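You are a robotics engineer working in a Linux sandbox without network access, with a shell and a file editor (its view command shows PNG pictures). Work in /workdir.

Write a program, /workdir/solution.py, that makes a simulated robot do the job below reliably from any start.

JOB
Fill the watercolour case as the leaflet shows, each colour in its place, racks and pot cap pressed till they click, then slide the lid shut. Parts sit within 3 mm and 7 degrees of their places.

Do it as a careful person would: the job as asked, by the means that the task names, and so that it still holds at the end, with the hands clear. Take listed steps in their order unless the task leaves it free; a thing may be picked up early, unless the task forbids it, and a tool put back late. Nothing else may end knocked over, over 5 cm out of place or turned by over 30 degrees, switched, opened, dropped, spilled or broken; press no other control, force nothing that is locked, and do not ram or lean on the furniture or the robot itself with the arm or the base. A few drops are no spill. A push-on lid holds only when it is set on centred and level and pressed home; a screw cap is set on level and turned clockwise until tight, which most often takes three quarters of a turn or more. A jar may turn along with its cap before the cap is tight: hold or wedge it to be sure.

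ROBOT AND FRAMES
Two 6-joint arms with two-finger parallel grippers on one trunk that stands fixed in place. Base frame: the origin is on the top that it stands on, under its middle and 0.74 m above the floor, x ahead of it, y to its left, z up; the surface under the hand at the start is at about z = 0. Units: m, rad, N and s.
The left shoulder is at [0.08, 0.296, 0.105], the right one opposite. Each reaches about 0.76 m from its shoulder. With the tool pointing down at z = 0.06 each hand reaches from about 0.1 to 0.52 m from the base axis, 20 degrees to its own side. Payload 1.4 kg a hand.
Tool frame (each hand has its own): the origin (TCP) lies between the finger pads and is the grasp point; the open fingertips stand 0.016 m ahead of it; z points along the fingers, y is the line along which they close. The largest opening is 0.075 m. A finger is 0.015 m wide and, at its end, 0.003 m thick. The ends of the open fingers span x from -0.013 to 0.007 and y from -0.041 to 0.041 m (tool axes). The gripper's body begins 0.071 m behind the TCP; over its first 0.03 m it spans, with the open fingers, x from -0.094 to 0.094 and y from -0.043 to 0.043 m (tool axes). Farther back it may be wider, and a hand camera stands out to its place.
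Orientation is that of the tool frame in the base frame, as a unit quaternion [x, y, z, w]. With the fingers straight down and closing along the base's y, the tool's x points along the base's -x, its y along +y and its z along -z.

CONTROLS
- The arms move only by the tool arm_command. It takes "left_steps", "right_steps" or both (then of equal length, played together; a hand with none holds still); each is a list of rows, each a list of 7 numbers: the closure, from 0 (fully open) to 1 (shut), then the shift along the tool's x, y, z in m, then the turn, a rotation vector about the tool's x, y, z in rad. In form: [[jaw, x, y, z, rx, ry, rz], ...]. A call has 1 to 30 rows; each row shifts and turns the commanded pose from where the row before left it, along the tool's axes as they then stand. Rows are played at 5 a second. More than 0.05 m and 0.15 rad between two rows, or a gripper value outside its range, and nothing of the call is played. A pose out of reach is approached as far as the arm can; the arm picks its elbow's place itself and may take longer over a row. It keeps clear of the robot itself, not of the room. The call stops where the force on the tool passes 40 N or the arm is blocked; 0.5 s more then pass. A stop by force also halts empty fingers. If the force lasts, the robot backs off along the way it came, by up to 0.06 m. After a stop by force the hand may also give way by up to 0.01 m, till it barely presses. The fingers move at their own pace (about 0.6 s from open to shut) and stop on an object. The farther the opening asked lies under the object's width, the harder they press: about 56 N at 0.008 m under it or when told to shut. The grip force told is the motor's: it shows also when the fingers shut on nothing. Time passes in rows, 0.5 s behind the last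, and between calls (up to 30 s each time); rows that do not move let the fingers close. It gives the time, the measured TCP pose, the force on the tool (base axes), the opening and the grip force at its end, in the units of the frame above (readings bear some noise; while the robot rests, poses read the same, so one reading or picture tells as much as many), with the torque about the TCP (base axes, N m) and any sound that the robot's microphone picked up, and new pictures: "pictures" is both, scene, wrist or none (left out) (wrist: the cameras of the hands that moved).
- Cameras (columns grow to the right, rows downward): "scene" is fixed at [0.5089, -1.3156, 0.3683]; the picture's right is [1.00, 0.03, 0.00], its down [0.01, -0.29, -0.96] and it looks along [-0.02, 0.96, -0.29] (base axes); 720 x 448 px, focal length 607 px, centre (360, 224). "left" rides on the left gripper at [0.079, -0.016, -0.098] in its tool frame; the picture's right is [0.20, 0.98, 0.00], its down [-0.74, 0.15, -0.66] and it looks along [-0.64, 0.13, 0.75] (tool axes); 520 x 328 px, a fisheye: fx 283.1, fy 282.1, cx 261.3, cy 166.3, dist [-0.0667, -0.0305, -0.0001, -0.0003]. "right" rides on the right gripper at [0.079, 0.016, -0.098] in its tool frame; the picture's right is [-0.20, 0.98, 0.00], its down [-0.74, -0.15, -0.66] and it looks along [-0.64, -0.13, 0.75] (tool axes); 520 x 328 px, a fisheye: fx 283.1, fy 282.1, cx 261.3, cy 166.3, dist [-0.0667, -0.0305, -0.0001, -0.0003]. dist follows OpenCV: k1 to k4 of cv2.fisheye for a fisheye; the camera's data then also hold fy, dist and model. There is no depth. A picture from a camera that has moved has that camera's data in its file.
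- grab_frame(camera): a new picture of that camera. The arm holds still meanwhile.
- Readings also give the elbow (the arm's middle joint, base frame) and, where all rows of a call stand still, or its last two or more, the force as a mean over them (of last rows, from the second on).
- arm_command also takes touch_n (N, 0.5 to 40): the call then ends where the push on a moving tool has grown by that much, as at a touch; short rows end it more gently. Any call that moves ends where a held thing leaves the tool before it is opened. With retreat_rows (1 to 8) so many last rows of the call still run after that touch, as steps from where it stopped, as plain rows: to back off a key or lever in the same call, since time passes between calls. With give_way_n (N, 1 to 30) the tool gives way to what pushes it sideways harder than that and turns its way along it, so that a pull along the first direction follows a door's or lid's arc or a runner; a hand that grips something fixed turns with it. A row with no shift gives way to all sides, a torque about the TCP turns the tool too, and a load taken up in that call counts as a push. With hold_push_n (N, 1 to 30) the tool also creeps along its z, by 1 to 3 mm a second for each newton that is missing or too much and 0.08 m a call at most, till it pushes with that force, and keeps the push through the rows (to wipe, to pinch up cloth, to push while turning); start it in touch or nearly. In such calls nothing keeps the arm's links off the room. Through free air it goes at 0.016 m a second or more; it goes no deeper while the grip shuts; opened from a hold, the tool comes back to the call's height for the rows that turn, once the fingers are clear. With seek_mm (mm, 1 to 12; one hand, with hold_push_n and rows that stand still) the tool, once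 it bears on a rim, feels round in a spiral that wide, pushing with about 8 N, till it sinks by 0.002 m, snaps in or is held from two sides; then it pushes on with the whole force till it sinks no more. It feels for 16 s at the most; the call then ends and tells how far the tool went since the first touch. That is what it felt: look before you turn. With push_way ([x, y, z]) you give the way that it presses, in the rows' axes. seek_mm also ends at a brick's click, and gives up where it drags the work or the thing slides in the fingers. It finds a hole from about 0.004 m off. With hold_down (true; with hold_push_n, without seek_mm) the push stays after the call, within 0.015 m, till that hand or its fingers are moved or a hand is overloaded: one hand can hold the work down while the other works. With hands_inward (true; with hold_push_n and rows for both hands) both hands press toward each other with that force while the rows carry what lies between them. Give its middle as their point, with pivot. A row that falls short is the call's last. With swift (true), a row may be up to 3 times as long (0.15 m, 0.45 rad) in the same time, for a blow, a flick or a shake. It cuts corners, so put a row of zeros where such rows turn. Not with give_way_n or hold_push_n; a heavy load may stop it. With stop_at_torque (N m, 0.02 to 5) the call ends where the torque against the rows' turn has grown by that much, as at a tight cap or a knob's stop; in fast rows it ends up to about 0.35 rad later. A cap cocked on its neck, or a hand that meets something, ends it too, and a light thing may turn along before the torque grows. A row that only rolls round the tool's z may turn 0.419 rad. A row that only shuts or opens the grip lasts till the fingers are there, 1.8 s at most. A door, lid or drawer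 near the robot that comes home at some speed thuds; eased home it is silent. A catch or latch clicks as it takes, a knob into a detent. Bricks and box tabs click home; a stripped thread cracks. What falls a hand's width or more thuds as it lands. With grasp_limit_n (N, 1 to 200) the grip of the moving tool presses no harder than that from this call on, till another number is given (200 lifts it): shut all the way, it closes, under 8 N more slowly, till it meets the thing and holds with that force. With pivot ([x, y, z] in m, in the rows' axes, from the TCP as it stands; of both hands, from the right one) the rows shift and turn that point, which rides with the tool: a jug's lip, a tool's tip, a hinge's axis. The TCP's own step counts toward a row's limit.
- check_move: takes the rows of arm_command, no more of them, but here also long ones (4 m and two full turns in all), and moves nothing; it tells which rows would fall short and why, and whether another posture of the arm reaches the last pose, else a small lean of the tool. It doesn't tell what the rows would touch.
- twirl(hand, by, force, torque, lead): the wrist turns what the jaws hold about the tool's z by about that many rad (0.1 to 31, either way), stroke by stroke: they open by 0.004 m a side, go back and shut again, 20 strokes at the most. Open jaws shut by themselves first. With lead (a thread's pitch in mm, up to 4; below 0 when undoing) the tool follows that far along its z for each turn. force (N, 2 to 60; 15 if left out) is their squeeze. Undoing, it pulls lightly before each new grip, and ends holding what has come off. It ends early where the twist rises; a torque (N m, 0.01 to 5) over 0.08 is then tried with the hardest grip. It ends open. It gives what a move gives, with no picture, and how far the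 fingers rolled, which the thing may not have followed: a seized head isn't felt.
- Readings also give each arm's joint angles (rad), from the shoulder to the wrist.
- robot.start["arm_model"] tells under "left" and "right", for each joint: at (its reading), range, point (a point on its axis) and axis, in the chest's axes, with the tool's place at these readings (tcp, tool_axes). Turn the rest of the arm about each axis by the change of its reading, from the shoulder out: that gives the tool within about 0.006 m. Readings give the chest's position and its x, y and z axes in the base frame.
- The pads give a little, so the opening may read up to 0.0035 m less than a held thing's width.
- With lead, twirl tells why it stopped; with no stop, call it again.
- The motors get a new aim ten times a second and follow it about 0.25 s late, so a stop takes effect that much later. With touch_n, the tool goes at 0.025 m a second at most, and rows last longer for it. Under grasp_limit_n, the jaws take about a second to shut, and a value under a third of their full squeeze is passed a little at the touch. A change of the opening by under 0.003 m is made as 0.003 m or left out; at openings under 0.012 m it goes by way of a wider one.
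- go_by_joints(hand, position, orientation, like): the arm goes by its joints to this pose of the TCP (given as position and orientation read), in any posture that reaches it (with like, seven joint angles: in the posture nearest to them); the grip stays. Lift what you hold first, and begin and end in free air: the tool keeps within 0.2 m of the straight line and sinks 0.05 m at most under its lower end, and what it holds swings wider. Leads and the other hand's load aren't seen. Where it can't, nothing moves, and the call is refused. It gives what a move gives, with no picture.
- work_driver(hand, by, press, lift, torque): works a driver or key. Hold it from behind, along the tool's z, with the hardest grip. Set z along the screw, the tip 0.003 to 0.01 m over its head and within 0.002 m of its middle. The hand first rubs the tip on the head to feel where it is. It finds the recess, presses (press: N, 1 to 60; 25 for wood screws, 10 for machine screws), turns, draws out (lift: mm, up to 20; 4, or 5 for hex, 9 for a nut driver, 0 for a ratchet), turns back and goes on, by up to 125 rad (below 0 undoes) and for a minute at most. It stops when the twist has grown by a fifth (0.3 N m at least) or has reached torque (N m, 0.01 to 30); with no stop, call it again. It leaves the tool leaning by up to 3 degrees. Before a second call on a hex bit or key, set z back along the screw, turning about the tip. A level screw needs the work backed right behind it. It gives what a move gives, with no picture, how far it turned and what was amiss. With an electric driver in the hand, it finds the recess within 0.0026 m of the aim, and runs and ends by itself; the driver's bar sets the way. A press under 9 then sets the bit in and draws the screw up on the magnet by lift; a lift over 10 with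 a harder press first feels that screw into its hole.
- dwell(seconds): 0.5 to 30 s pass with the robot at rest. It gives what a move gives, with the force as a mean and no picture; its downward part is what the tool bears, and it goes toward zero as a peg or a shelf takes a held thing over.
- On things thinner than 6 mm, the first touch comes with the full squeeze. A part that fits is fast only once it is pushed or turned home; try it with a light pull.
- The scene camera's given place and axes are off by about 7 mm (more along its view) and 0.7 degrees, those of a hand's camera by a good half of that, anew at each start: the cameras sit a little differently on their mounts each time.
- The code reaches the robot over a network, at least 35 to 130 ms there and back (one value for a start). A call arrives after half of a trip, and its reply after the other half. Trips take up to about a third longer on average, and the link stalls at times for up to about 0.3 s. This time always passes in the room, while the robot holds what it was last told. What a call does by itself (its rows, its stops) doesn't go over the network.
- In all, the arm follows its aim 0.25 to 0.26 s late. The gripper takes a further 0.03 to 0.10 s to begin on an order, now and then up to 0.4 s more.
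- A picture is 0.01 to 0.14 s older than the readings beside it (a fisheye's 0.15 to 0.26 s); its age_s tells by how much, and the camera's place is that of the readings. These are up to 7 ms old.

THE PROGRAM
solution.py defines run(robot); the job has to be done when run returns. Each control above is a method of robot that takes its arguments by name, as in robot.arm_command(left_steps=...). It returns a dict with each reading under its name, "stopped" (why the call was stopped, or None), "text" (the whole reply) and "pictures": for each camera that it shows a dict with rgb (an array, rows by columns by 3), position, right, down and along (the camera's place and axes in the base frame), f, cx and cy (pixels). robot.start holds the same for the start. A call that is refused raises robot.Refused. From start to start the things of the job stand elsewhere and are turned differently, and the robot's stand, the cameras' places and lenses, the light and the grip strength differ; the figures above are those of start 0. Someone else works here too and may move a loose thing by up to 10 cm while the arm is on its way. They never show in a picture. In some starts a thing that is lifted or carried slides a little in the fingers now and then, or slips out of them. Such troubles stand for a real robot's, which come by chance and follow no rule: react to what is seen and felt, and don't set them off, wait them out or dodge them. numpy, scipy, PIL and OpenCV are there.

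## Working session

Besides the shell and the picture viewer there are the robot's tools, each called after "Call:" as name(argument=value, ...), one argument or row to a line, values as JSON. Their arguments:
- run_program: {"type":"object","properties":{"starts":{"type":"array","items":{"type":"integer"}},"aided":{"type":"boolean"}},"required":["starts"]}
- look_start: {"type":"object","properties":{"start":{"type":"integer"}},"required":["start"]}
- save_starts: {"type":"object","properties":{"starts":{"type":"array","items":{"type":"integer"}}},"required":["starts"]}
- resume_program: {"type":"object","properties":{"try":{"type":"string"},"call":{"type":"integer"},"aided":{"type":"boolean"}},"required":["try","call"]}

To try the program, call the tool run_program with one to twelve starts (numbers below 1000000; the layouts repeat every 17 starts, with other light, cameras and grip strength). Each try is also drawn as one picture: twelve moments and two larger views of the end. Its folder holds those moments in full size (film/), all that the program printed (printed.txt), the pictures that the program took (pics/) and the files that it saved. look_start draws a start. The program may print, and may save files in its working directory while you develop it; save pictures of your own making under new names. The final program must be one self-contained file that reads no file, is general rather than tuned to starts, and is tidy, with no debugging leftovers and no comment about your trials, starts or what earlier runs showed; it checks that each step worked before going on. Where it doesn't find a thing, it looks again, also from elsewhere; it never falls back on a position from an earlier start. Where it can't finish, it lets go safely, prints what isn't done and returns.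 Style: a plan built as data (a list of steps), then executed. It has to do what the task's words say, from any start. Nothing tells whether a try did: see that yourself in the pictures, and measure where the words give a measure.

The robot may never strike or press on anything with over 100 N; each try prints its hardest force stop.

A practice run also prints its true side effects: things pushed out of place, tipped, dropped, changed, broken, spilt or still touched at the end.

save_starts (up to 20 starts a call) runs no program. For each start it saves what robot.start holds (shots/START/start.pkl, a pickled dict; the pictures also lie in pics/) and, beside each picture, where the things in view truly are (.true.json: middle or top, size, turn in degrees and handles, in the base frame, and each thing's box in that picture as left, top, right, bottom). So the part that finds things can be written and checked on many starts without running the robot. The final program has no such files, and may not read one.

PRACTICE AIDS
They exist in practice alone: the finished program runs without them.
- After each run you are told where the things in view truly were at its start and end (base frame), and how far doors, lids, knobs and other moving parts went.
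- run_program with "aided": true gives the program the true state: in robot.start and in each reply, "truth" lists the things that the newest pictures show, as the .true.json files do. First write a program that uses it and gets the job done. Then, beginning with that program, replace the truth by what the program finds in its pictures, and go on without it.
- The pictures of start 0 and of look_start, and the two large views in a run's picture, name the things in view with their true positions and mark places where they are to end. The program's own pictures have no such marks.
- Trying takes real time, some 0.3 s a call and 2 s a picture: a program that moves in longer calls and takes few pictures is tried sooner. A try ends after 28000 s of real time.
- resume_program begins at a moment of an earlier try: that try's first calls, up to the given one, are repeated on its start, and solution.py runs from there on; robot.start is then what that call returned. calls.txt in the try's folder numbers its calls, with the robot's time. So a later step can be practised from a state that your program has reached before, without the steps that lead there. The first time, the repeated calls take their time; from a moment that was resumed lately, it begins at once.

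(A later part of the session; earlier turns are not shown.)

Call:
run_program(
  starts=[9],
  aided=true,
)

```text
start 9: the program ran to its end; ended at 44 s after 352 calls; force stops 0; side effects: none; picture: runs/035_start9/film.png
truly, at the start (base frame, m): watercolour case middle [0.352, 0.247, 0.026], turned 31.0 degrees; paint pan middle [0.197, 0.564, 0.012], turned -104.0 degrees; paint pan middle [0.349, 0.553, 0.013], turned 13.0 degrees; paint pan middle [0.203, 0.408, 0.013], turned 91.0 degrees; paint pan middle [0.376, 0.617, 0.013], turned -70.0 degrees; paint pan middle [0.272, 0.468, 0.013], turned -49.0 degrees; paint pan middle [0.508, 0.417, 0.013], turned -50.0 degrees; paint pan middle [0.204, 0.655, 0.013], turned -19.0 degrees; paint pan middle [0.453, 0.657, 0.013], turned -177.0 degrees; paint pan middle [0.132, 0.432, 0.007], turned -85.0 degrees; paint pan middle [0.407, 0.492, 0.013], turned -74.0 degrees; mixing well middle [0.254, -0.013, 0.015], turned 78.0 degrees; mixing well middle [0.117, -0.051, 0.009], turned 151.0 degrees; rinsing pot middle [0.131, -0.177, 0.012], turned 52.0 degrees; travel brush middle [0.307, -0.071, 0.018], turned -90.0 degrees; sliding lid middle [0.433, -0.031, 0.025], turned 89.0 degrees
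truly, at the end (base frame, m): watercolour case middle [0.352, 0.247, 0.026], turned 31.0 degrees; paint pan middle [0.197, 0.564, 0.012], turned -104.0 degrees; paint pan middle [0.349, 0.553, 0.013], turned 13.0 degrees; paint pan middle [0.203, 0.408, 0.013], turned 91.0 degrees; paint pan middle [0.376, 0.617, 0.013], turned -70.0 degrees; paint pan middle [0.272, 0.468, 0.013], turned -49.0 degrees; paint pan middle [0.508, 0.417, 0.013], turned -50.0 degrees; paint pan middle [0.204, 0.655, 0.013], turned -19.0 degrees; paint pan middle [0.453, 0.657, 0.013], turned -177.0 degrees; paint pan middle [0.132, 0.432, 0.007], turned -85.0 degrees; paint pan middle [0.407, 0.492, 0.013], turned -74.0 degrees; mixing well middle [0.254, -0.013, 0.015], turned 78.0 degrees; mixing well middle [0.117, -0.051, 0.009], turned 151.0 degrees; rinsing pot middle [0.131, -0.177, 0.012], turned 52.0 degrees; travel brush middle [0.307, -0.071, 0.018], turned -90.0 degrees; sliding lid middle [0.433, -0.031, 0.025], turned 89.0 degrees
```

```bash
cd /workdir && cat > t43.py <<'E'
from lib import *
import pickle,re
from scipy.optimize import least_squares
np.set_printoptions(precision=1,suppress=True,linewidth=200)
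root,out=pickle.load(open('runs/035_start9/chk.pkl','rb'))
R=[]
for A,B,gap,t in out:
    m=re.search(r'short: row 4 \(row 4: ([^;]*body); short by ([\d.]+) m',t)
    if m: R.append((pose(B[:3,3]+unit(A[:3,3]-B[:3,3])*float(m[2]),A[:3,:3]),gap,1))
    elif 'short' not in t: R.append((B,gap,0))
T=np.array([r[0] for r in R]);hit=np.array([r[2] for r in R])>0;print(len(out),len(R),hit.sum())
hb=hand_balls(-1,.044);h=placed(T,hb)
g=ball_gap(h,MAST_BALLS)/MM;print('now',np.percentile(g[hit],[0,5,25,50,75,95,100]),np.percentile(g[~hit],[0,5,25]) if (~hit).any() else '')
def parts(p):
    r0,z0,r1,z1,r2,x2,cr=p*MM
    H=h.copy();H[:,-1,3]+=cr
    cyl=lambda r,z:(box_distance(np.stack([norm(H[...,:2]),H[...,2]],-1),(-r,-1),(r,z))-H[...,3]).min(1)
    return np.array([cyl(r0,z0),cyl(r1,z1),ball_gap(H,np.array([[x2-0.31*s,0,0.07+0.95*s,r2] for s in np.arange(0,0.75,0.02)]))])/MM
p0=np.array([55,40,45,90,28,0,0])
def res(p):
    g=parts(p).min(0); return np.r_[np.where(hit,g,np.minimum(g,0)),0.1*(p-p0)]
s=least_squares(lambda x:res(x-100),p0+100,loss='soft_l1',f_scale=3,diff_step=3e-3);x=s.x-100
print(s.cost,x);g=parts(x)
for k in range(3):
    v=g.min(0)[(g.argmin(0)==k)&hit]; print(' ',k,len(v),np.percentile(v,[0,5,25,50,75,95,100]) if len(v) else '')
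E
python t43.py
```

```text
350 230 189
now [-18.1  -8.8  -2.8   4.7   8.3  11.4  40. ] [-14.2  -6.5  -0.1]
1154.5862500231842 [ 55.2  52.7  37.3  94.5  27.4   6.1 -11.1]
  0 94 [-27.8  -5.9  -1.9   0.2   2.3   4.7  21.2]
  1 64 [-7.9 -6.  -2.8 -0.1  2.7  5.8 38.3]
  2 31 [-13.   -4.9  -1.3   0.5   1.7   8.4  12.8]
```

```bash
cd /workdir && python - <<'E'
s=open('src/a_geometry.py').read()
s=s.replace("UPPER_BALLS = np.array([[0, 0, z, 0.04] for z in np.linspace(0, UPPER_ARM, 7)])","UPPER_BALLS = np.array([[0, 0, z, 0.04 if z else 0.048] for z in np.linspace(0, UPPER_ARM, 7)])")
s=s.replace('''MAST_BALLS = np.array([[0, 0, 0.015, 0.052], [0, 0, 0.06, 0.045]]
                      + [[-0.31 * s, 0, 0.07 + 0.95 * s, 0.026] for s in np.arange(0.03, 0.75, 0.035)])
''','''MAST_BALLS = np.array([[0, 0, 0.01, 0.056], [0, 0, 0.04, 0.057], [0, 0, 0.08, 0.041]]
                      + [[0.004 - 0.31 * s, 0, 0.07 + 0.95 * s, 0.027] for s in np.arange(0.03, 0.75, 0.035)])
FOOT = MM * np.array([39, 103, 59])     # the box round an arm's foot that the controller keeps the hand out of
''')
open('src/a_geometry.py','w').write(s)
s=open('src/d_arm.py').read()
s=s.replace('''    def balls(self):''','''    def self_gap(self, q, gap):
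        """How clear of the robot itself the hand is for the controller, which goes by the motors' angles."""
        upper, _, tool = arm_balls(self.root, q - self.bend(q))
        hand = placed(tool, hand_balls(self.side, gap))
        foot = (box_distance(hand[..., :3] - self.root * (1, 1, 0), -FOOT, FOOT) - hand[..., 3]).min(-1)
        return np.min([foot, ball_gap(hand, upper[..., 2:, :]), ball_gap(hand, MAST_BALLS[:10])], 0)

    def balls(self):''')
s=s.replace('''            if self.stopped or np.abs(self.aim - self.motor).max() > 0.35:''','''            if self.stopped or "out of reach" in reply["text"] or np.abs(self.aim - self.motor).max() > 0.35:''')
open('src/d_arm.py','w').write(s)
s=open('src/g_room.py').read()
s=s.replace("3 * ball_gap(hand, upper), 0.7","2 * arm.self_gap(q, gap), 0.7").replace("ball_gap(balls, MAST_BALLS) - 0.004)","ball_gap(balls, MAST_BALLS))")
open('src/g_room.py','w').write(s)
s=open('t19.py').read()
s=s.replace("(*r,15.4)","(*r,12.4)").replace("shift(.083,.0278,.0154)","shift(.083,.0278,.0124)").replace("shift(.083,.0278,.032)","shift(.083,.0278,.0294)").replace("shift(-.038,0,.027)","shift(-.0413,0,.033)").replace("if chain[1:]!='0>0' and (len(chain)>7 or 'X' in chain)","if 'X' in chain or len(chain)>22 or r<.13")
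open('t19.py','w').write(s)
E
./build.sh; python - <<'E'
from t19 import *
room,arms=getroom(9)
for q in (PARKED,posture(0.17,0.16,5),posture(0.3,.17,8)): print([a.self_gap(q,g) for a in arms for g in (0,.075)])
E
(python t19.py 0 1 2 3 4 5 6 7 8 > o1 &  python t19.py 9 10 11 12 13 14 15 16 > o2; wait); cat o1 o2
```

```text
[np.float64(0.031429518635534566), np.float64(0.031429518635534566), np.float64(0.015695168096175986), np.float64(0.015695168096175986)]
[np.float64(0.043126902069212304), np.float64(0.043126902069212304), np.float64(0.030140671947351018), np.float64(0.030140671947351018)]
[np.float64(0.1020980638595057), np.float64(0.1020980638595057), np.float64(0.0858582579855463), np.float64(0.0858582579855463)]
0 16s  yellow@0.13:r8>8 teal@0.10:r7>8
1 18s  purple@0.12:r1>0 brown@0.08:X lid@0.71:X
2 13s  purple@0.12:l0>0 brown@0.15:l0>0(7.3)r52>37(5.7)r0>0 pot@0.11:r1>0
3 19s  red@0.10:r8>8 teal@0.11:X brush@0.62:X lid@0.75:X
4 21s  purple@0.12:r16>23(3.6)r0>0 lid@0.68:X
5 20s  purple@0.12:X brown@0.09:r15>15(3.5)r0>0 lid@0.66:X
6 21s  yellow@0.10:r15>15(5.6)r15>15 cap@0.73:X brush@0.63:X lid@0.68:X
7 46s  well@0.12:r23>23(4.6)r0>0
8 27s 
9 11s 
10 14s  teal@0.11:r19>30(4.5)r0>0 brown@0.08:X cap@0.71:X lid@0.75:X
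11 15s 
12 14s  red@0.08:X lid@0.68:X
13 26s  blue@0.52:l31>30(8.4)r52>37(5.9)l0>0 black@0.42:l0>0(6.9)l45>45(5.2)l0>0
14 11s 
15 23s  purple@0.08:r16>15(3.7)r0>0 cap@0.64:X lid@0.76:X
16 19s  yellow@0.12:r0>0(3.2)r0>0 red@0.11:r22>23(3.9)r0>0 well@0.75:X cap@0.67:X lid@0.67:X
```

```bash
cd /workdir
cat > x13.py <<'E'
RESUME = ('032', 's14')
def tr(name):
    L = [e[3]['truth'] for e in SPY.log if e[3].get('truth')]
    return [(np.round(np.array(t['centre']) / MM).tolist(), t['yaw'], t['tilt']) for t in L[-1] if name in t['name']]
def drag(w, arm, part, point, way, depth, name):
    room = w.room
    arm.opening = 0
    yaw = np.arctan2(*(point - arm.root)[1::-1])
    T = pose(point) @ rot_z(yaw) @ DOWN @ shift(z=-0.016)
    w.go(arm, hover(T)); note(name, tr(name), tr('board'))
    arm.glide(shift(z=-depth) @ T, pace=0.008, still=2); note('touch', between(T, arm.tool), arm.force)
    arm.glide(pose(way - depth * UP) @ T, pace=0.008, still=2); note('moved', between(T, arm.tool), arm.force, tr(name), tr('board'))
    arm.glide(hover(arm.tool), still=2); room.look(arm); note('end', tr(name))
    part.T = pose(way) @ part.T
def experiment(w):
    global QUIET
    QUIET = True
    room = w.room; arm = w.arms[1]
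    cap, lid, pot = pick(w, 'cap'), pick(w, 'lid'), pick(w, 'pot')
    drag(w, arm, cap, apply(cap.T, (0, 0, 0.009)), np.array([-0.02, 0.03, 0]), 0.004, 'cap')
    drag(w, arm, cap, apply(cap.T, (0, 0, 0.009)), np.array([0.02, -0.03, 0]), 0.010, 'cap')
    along = lid.T[:3, 0] * np.sign(lid.T[:3, 0] @ (arm.root - lid.middle))
    drag(w, arm, lid, apply(lid.T, (0, 0, 0.0044)) + 0.06 * along, 0.03 * along, 0.006, 'lid')
    drag(w, arm, lid, apply(lid.T, (0, 0, 0.0044)) + 0.04 * along, -0.03 * along, 0.014, 'lid')
E
./build.sh dev.py x13.py
```

```text
(no output)
```

Call:
resume_program(
  try="032_start9",
  call=346,
  aided=true,
)

```text
start 9: the program ran to its end; ended at 672 s after 13 calls; force stops 0; side effects: none; picture: runs/036_start9/film.png
truly, at the start (base frame, m): watercolour case middle [0.352, 0.247, 0.026], turned 31.0 degrees; paint pan middle [0.197, 0.564, 0.012], turned -104.0 degrees; paint pan middle [0.349, 0.553, 0.013], turned 13.0 degrees; paint pan middle [0.203, 0.408, 0.013], turned 91.0 degrees; paint pan middle [0.376, 0.617, 0.013], turned -70.0 degrees; paint pan middle [0.272, 0.468, 0.013], turned -49.0 degrees; paint pan middle [0.508, 0.417, 0.013], turned -50.0 degrees; paint pan middle [0.204, 0.655, 0.013], turned -19.0 degrees; paint pan middle [0.453, 0.657, 0.013], turned -177.0 degrees; paint pan middle [0.132, 0.432, 0.007], turned -85.0 degrees; paint pan middle [0.407, 0.492, 0.013], turned -74.0 degrees; mixing well middle [0.254, -0.013, 0.015], turned 78.0 degrees; mixing well middle [0.117, -0.051, 0.009], turned 151.0 degrees; rinsing pot middle [0.131, -0.177, 0.012], turned 52.0 degrees; travel brush middle [0.307, -0.071, 0.018], turned -90.0 degrees; sliding lid middle [0.433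, -0.031, 0.025], turned 89.0 degrees
truly, at the end (base frame, m): watercolour case middle [0.352, 0.246, 0.026], turned 31.0 degrees; paint pan middle [0.261, 0.222, 0.021], turned -149.0 degrees; paint pan middle [0.282, 0.235, 0.021], turned 31.0 degrees; paint pan middle [0.303, 0.248, 0.021], turned 30.0 degrees; paint pan middle [0.323, 0.259, 0.021], turned -149.0 degrees; paint pan middle [0.344, 0.271, 0.021], turned -149.0 degrees; paint pan middle [0.289, 0.178, 0.021], turned -149.0 degrees; paint pan middle [0.308, 0.19, 0.021], turned 30.0 degrees; paint pan middle [0.33, 0.202, 0.021], turned -149.0 degrees; paint pan middle [0.35, 0.215, 0.021], turned -149.0 degrees; paint pan middle [0.371, 0.227, 0.021], turned -149.0 degrees; mixing well middle [0.422, 0.254, 0.021], turned 112.0 degrees; mixing well middle [0.455, 0.273, 0.021], turned 166.0 degrees; rinsing pot middle [0.131, -0.177, 0.012], turned 52.0 degrees; travel brush middle [0.307, -0.07, 0.018], turned -90.0 degrees; sliding lid middle [0.433, -0.031, 0.025], turned 89.0 degrees
File "solution.py", line 2115, in drag | w.go(arm, hover(T)); note(name, tr(name), tr('board')) | File "solution.py", line 1791, in go | self.room.travel(arm, inverse(arm.root, tool), still=2) | File "solution.py", line 1351, in travel | arm.follow(self.route(arm, goal), **options) | File "solution.py", line 1348, in route | raise Trouble(f"the {arm.name} arm has no free way") | <run_path>.Trouble: the right arm has no free way |
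```

```bash
cd /workdir && cat runs/036_start9/notes.txt | cut -c1-220
```

```text
347   >> left joints allow a turn about the tool's z of: [2.269, -2.443]
348   >> right joints allow a turn about the tool's z of: [2.094, -2.094]
349 cap [] []
350   >> right joints allow a turn about the tool's z of: [2.094, -2.094]
350 touch [0.2 -0.9 4.1 | -0.3 -0.4 -0.0] [ 2.4 -0.7  9. ]
351   >> right joints allow a turn about the tool's z of: [1.92, -2.269]
351 moved [-16.7 27.3 4.0 | -0.4 -1.0 0.4] [-0.3 -4.6  6.1] [] []
352   >> right joints allow a turn about the tool's z of: [1.92, -2.269]
353 end []
354   >> right joints allow a turn about the tool's z of: [2.094, -2.094]
355 cap [] []
356   >> right joints allow a turn about the tool's z of: [2.094, -2.094]
356 touch [-1.4 -0.2 4.0 | -0.3 0.2 0.1] [ 1.6  1.7 12.4]
357   >> right joints allow a turn about the tool's z of: [2.269, -1.92]
357 moved [12.5 -16.9 3.6 | 3.3 1.2 -0.5] [0.4 4.9 8.6] [] []
358   >> right joints allow a turn about the tool's z of: [2.269, -1.92]
359 end []
```

```bash
cd /workdir && sed -i "s/if not l.startswith(('left_', 'right_', 'chest', 'clock'))\]/if not l.startswith(('left_', 'right_', 'chest', 'clock')) and 'joints allow' not in l]/" dev.py && python vw.py 036 -s 1.2
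```

```text
[349, 353, 355, 359]
```

View /workdir/pics/a.png

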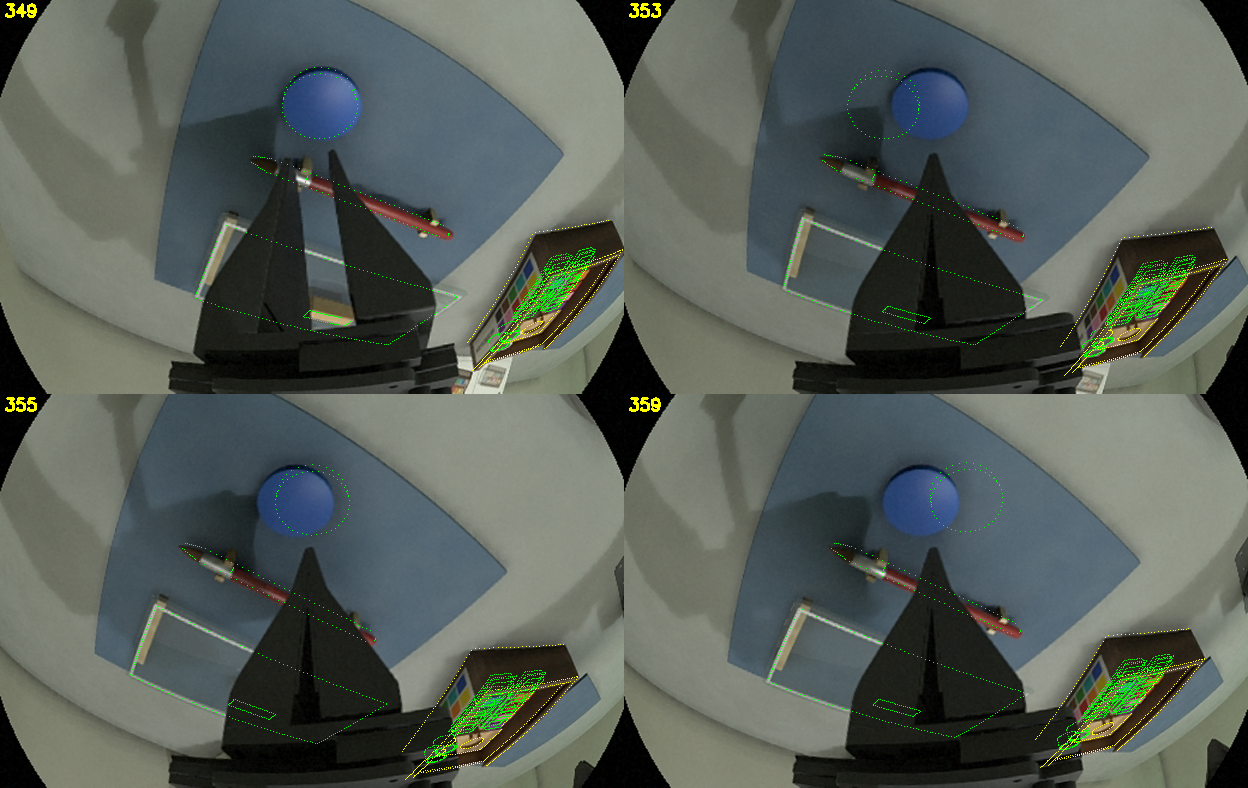

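```bash
cd /workdir && cat > t24.py <<'E'
from t19 import *
ims=[]
for s in map(int,sys.argv[1:]):
    room,arms=getroom(s);im=np.full((600,640,3),255,np.uint8);B=inv(room.bench)
    def px(p): p=apply(B,p);return np.int32(np.c_[320-p[...,1]*520,110-p[...,0]*640*520/640])
    def box(T,lo,hi,col): cv2.polylines(im,[px(apply(T,MM*np.array([[lo[0],lo[1],0],[hi[0],lo[1],0],[hi[0],hi[1],0],[lo[0],hi[1],0]])))],True,col,1)
    for T,lo,hi in room.furniture(): box(T,lo,hi,(120,60,0))
    box(room.case.T,(128,-68),(375,68),(0,160,0));box(room.leaflet,(0,-211),(146,211),(0,0,0))
    for p in room.parts:
        if p.kind.round: cv2.circle(im,tuple(px(p.middle[None])[0]),int(p.kind.half[0]*520),(255,0,0) if p.kind.name=='cap' else (0,0,200),1)
        else:
            for lo,hi in p.kind.boxes: box(p.T,lo,hi,(0,0,200))
    for a in room.arms:
        c=tuple(px(a.root[None])[0]);box(pose(a.root),(-39,-103),(39,103),(0,0,0))
        if a in arms: cv2.circle(im,c,260,(200,200,200),1);cv2.circle(im,c,int(.66*520),(200,200,200),1)
    cv2.circle(im,tuple(px(np.zeros((1,3)))[0]),28,(0,0,0),-1);cv2.putText(im,str(s),(5,60),0,.7,(0,0,0),2);ims.append(im[30:480])
sheet(ims,3)
E
python t24.py 0 1 3 4 5 6 10 12 15 16 7 2
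```

```text
(no output)
```

View /workdir/pics/a.png

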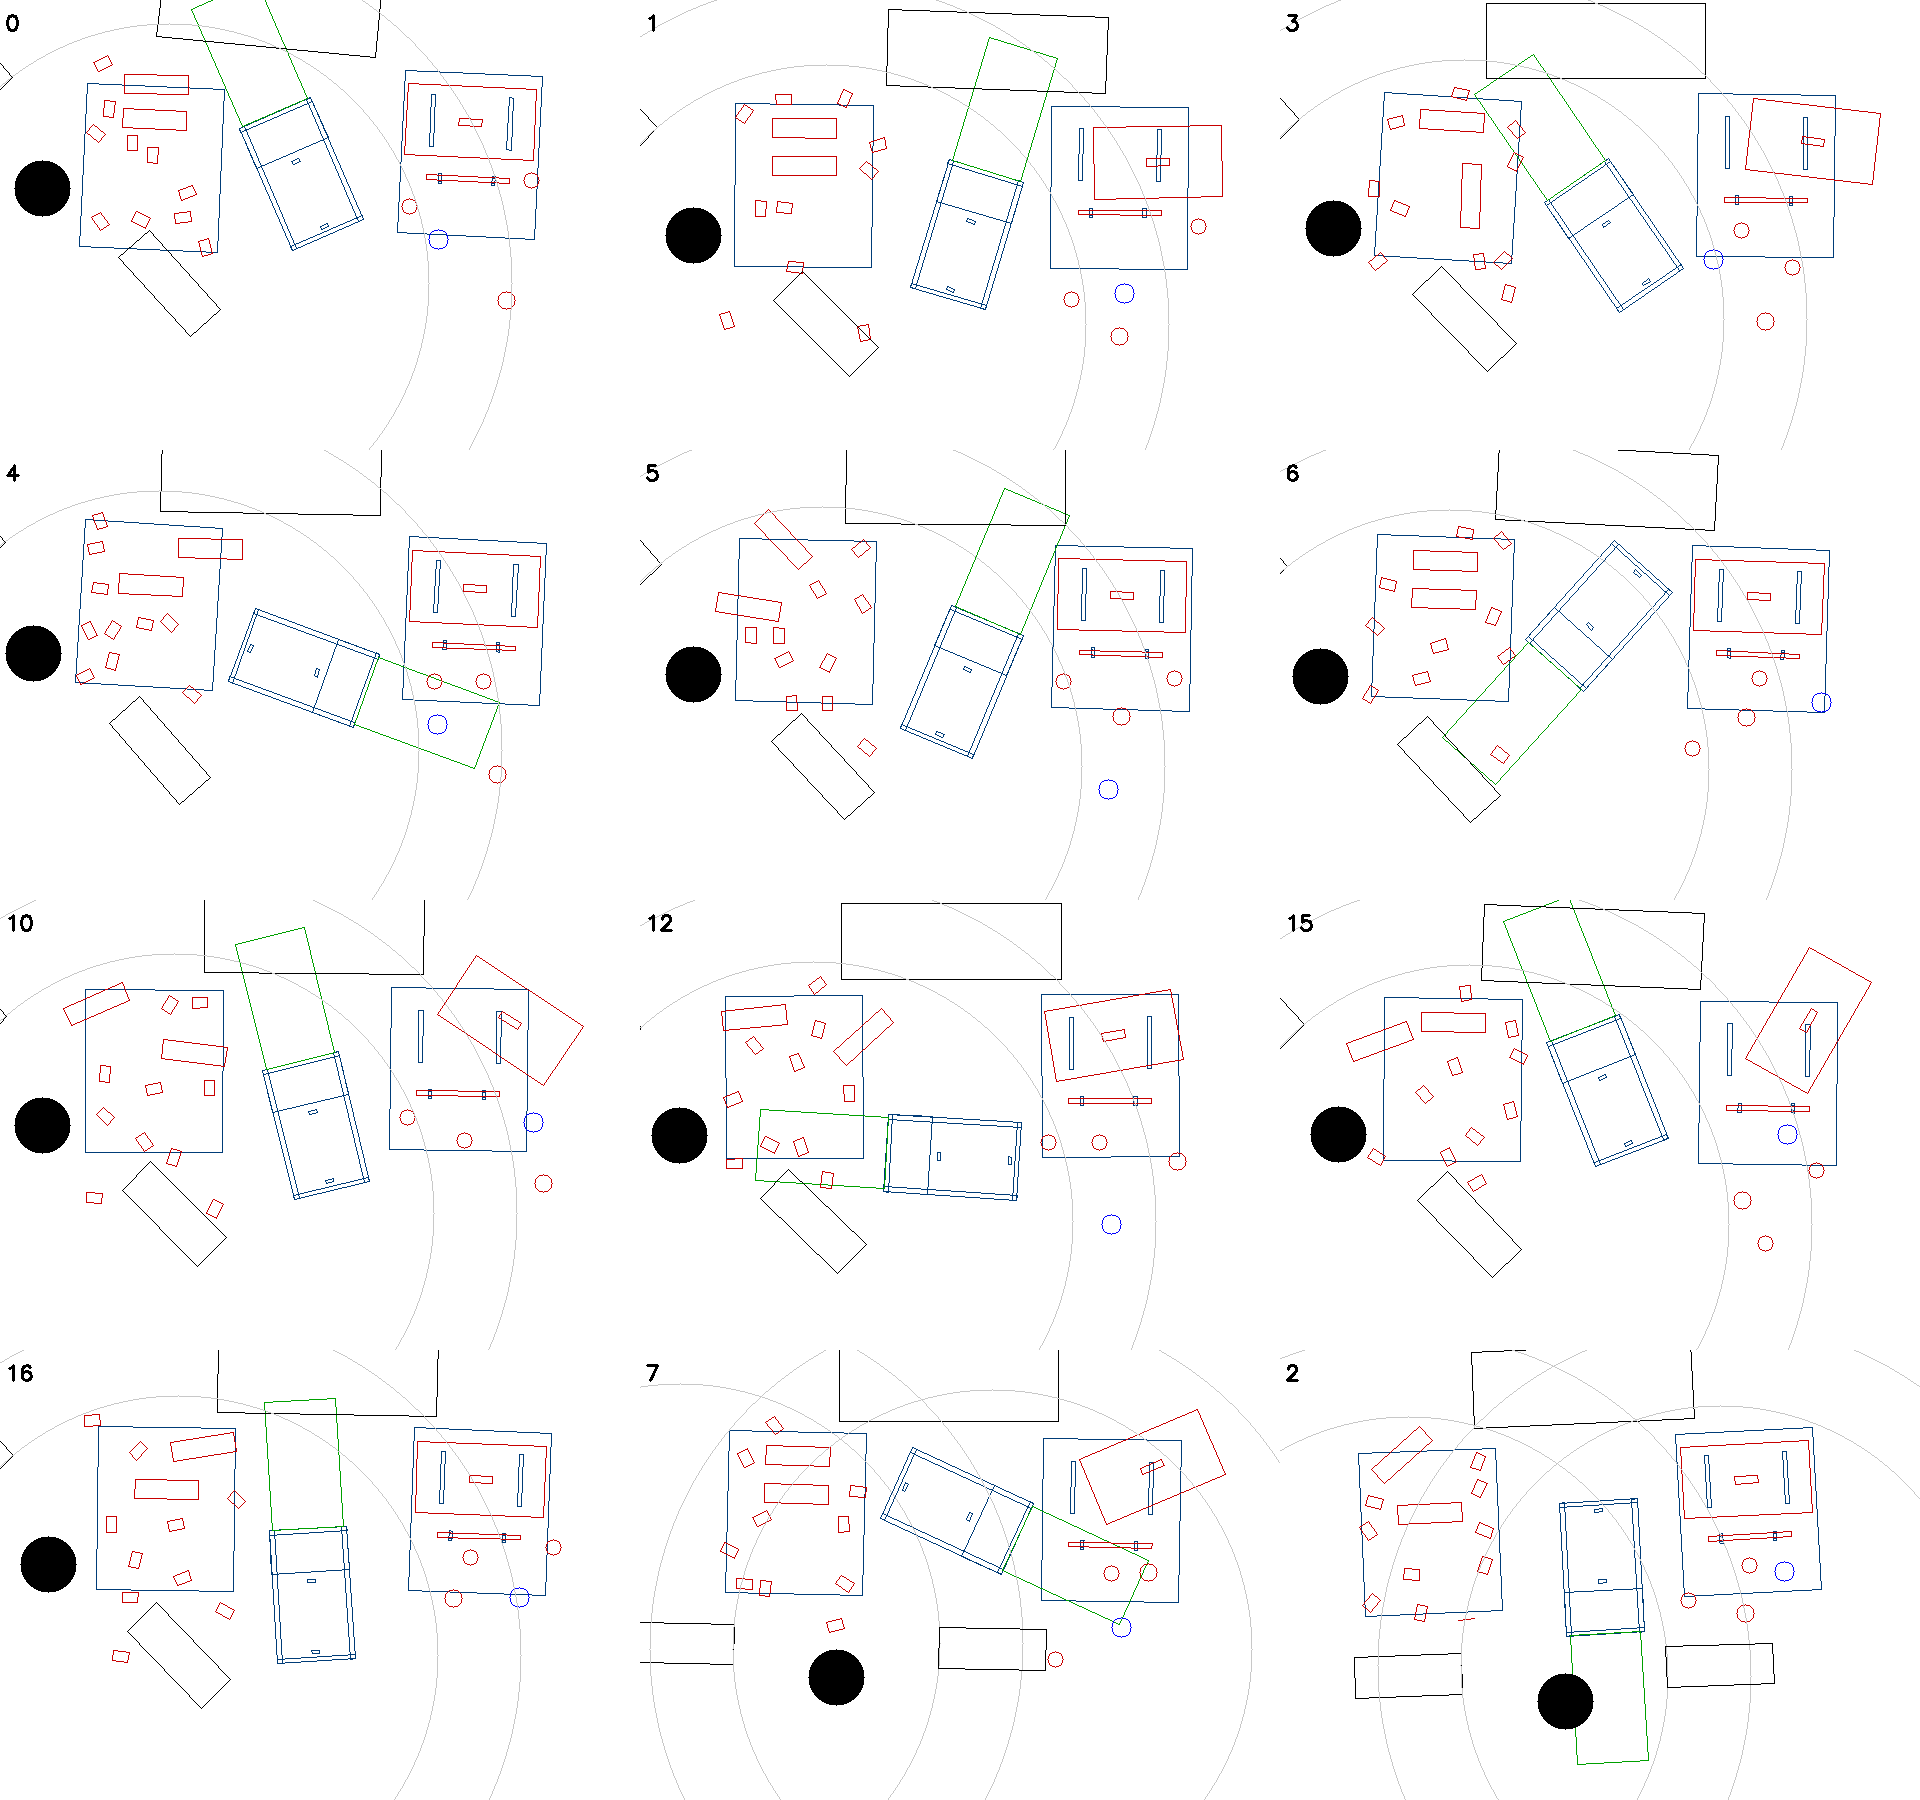

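```bash
cd /workdir
sed -i "s/^RESUME = .*/RESUME = ('032', 's14')/" x4.py && ./build.sh dev.py x4.py
```

```text
(no output)
```

Call:
resume_program(
  try="032_start9",
  call=346,
  aided=true,
)

```text
start 9: the program ran to its end; ended at 790 s after 69 calls; force stops 0; side effects: none; picture: runs/037_start9/film.png
truly, at the start (base frame, m): watercolour case middle [0.352, 0.247, 0.026], turned 31.0 degrees; paint pan middle [0.197, 0.564, 0.012], turned -104.0 degrees; paint pan middle [0.349, 0.553, 0.013], turned 13.0 degrees; paint pan middle [0.203, 0.408, 0.013], turned 91.0 degrees; paint pan middle [0.376, 0.617, 0.013], turned -70.0 degrees; paint pan middle [0.272, 0.468, 0.013], turned -49.0 degrees; paint pan middle [0.508, 0.417, 0.013], turned -50.0 degrees; paint pan middle [0.204, 0.655, 0.013], turned -19.0 degrees; paint pan middle [0.453, 0.657, 0.013], turned -177.0 degrees; paint pan middle [0.132, 0.432, 0.007], turned -85.0 degrees; paint pan middle [0.407, 0.492, 0.013], turned -74.0 degrees; mixing well middle [0.254, -0.013, 0.015], turned 78.0 degrees; mixing well middle [0.117, -0.051, 0.009], turned 151.0 degrees; rinsing pot middle [0.131, -0.177, 0.012], turned 52.0 degrees; travel brush middle [0.307, -0.071, 0.018], turned -90.0 degrees; sliding lid middle [0.433, -0.031, 0.025], turned 89.0 degrees
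truly, at the end (base frame, m): watercolour case middle [0.352, 0.246, 0.026], turned 31.0 degrees; paint pan middle [0.261, 0.222, 0.021], turned -149.0 degrees; paint pan middle [0.282, 0.235, 0.021], turned 31.0 degrees; paint pan middle [0.303, 0.248, 0.021], turned 30.0 degrees; paint pan middle [0.323, 0.259, 0.021], turned -149.0 degrees; paint pan middle [0.344, 0.271, 0.021], turned -149.0 degrees; paint pan middle [0.289, 0.178, 0.021], turned -149.0 degrees; paint pan middle [0.308, 0.19, 0.021], turned 30.0 degrees; paint pan middle [0.33, 0.202, 0.021], turned -149.0 degrees; paint pan middle [0.35, 0.215, 0.021], turned -149.0 degrees; paint pan middle [0.371, 0.227, 0.021], turned -149.0 degrees; mixing well middle [0.422, 0.254, 0.021], turned 112.0 degrees; mixing well middle [0.455, 0.273, 0.021], turned 166.0 degrees; rinsing pot middle [0.409, 0.312, 0.024], turned 96.0 degrees; travel brush middle [0.32, 0.222, 0.034], turned 34.0 degrees; sliding lid middle [0.433, -0.031, 0.025], turned 89.0 degrees
```

```bash
cd /workdir && grep -vE "miss|case score" runs/037_start9/notes.txt | cut -c1-200
```

```text
346 CHECKPOINT s14
346 == pot right False
349 spot pot None ['0.72'] [3.0 3.4 0.9 | 0.2 0.1 0.3]
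350 feel: seen 0.7 felt [6.2 6.2] [ 1.7 -1.2 15.8]
351 spot pot None ['0.69'] [0.2 2.1 0.3 | -0.3 0.9 -0.3]
353 gap 37.1 16.5 [-0.3 -0.4  1. ]
356 held score 0.85 n 27 [0.6 0.1 -0.8 | -0.5 0.7 0.0]
357 put [-1.5 -2.1 1.1 | -0.2 0.1 0.2]
361 spot pot None ['0.66'] [1.3 -2.5 -1.0 | -0.1 -0.2 -0.0]
361 == pot left True
364 spot pot None ['0.62'] [-1.3 -1.3 -0.2 | -0.0 -0.1 0.0]
365 feel: seen -1.2 felt [5.2 5.2] [ 2.1 -0.9 14.9]
366 spot pot None ['0.65'] [-2.4 -1.2 0.2 | -0.1 0.1 -0.1]
368 gap 36.5 16.8 [-2.2 -0.2  0.3]
371 held score 0.85 n 29 [-0.3 1.1 -1.1 | 0.5 -2.1 0.0]
371 sweeps [5.2 2.4]
372 down [-0.2 -2.4 -2.1 | 0.0 0.0 0.3] T(-6.3 -5.0 9.6 y70 t1)
374 open T(-4.4 -3.8 5.6 y70 t11)
377 SEATED 0.85 [-0.3 -1.2 -0.7 | -4.4 7.3 0.0] T(0.4 0.3 2.6 y67 t10)
377 CHECKPOINT s15
377 == cap left True
379 spot cap None ['0.63'] [-0.6 0.6 4.0 | 0.8 -0.3 -0.3]
380 feel: seen 4.9 felt [5.7 5.7] [1.7 0.3 7.9]
381 spot cap None ['0.46'] [-2.4 -0.7 0.1 | -0.1 0.2 -0.1]
383 gap 42.9 16.9 [-1.4  1.1  0. ]
386 held score 0.57 n 44 [1.0 -1.2 -1.1 | -0.1 -8.9 -0.0]
386 sweeps [1.2 3. ]
387 down [-0.3 -0.9 -1.2 | 0.4 -0.0 -0.1] 
389 open 
392 SEATED 0.85 [-0.4 -0.2 1.5 | -0.2 -2.4 -0.0] 
395 press 6 [0.9 -1.5 -0.8 | -0.0 0.2 -0.1] [-1.2 -0.1  7.1]
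396   >> heard: snap
396 press 12 [0.8 -1.5 -2.8 | -0.0 0.4 -0.1] [ 0.2  0.4 13.8]
397 PRESSED 
397 CHECKPOINT s16
397 == brush left True
399 spot brush None ['0.67', '0.66'] [1.7 -0.0 -2.0 | -0.5 -0.0 -0.1]
400 feel: seen -2.2 felt [4.3 4.3] [-1.4 -4.5 12.6]
401 spot brush None ['0.54'] [-1.6 -2.3 0.1 | -0.2 0.1 0.1]
404 gap 7.4 41.4 [0.1 1.5 0.2]
407 held score 0.84 n 31 [-0.0 1.4 0.4 | -0.0 -1.2 0.3]
409 lay T(1.7 -1.9 20.0 y0 t5) [ 0.3 -0.1  1.1]
409 held score 0.37 n 31 [-0.0 -0.4 -0.8 | -0.0 2.2 -0.4]
411 lay T(-0.2 -3.1 6.0 y0 t6) [1.4 0.9 2.4]
415 SEATED 0.42 [0.6 -0.4 1.3 | -1.0 5.8 1.2] T(1.5 -4.1 1.0 y3 t19)
415 CHECKPOINT s17
```

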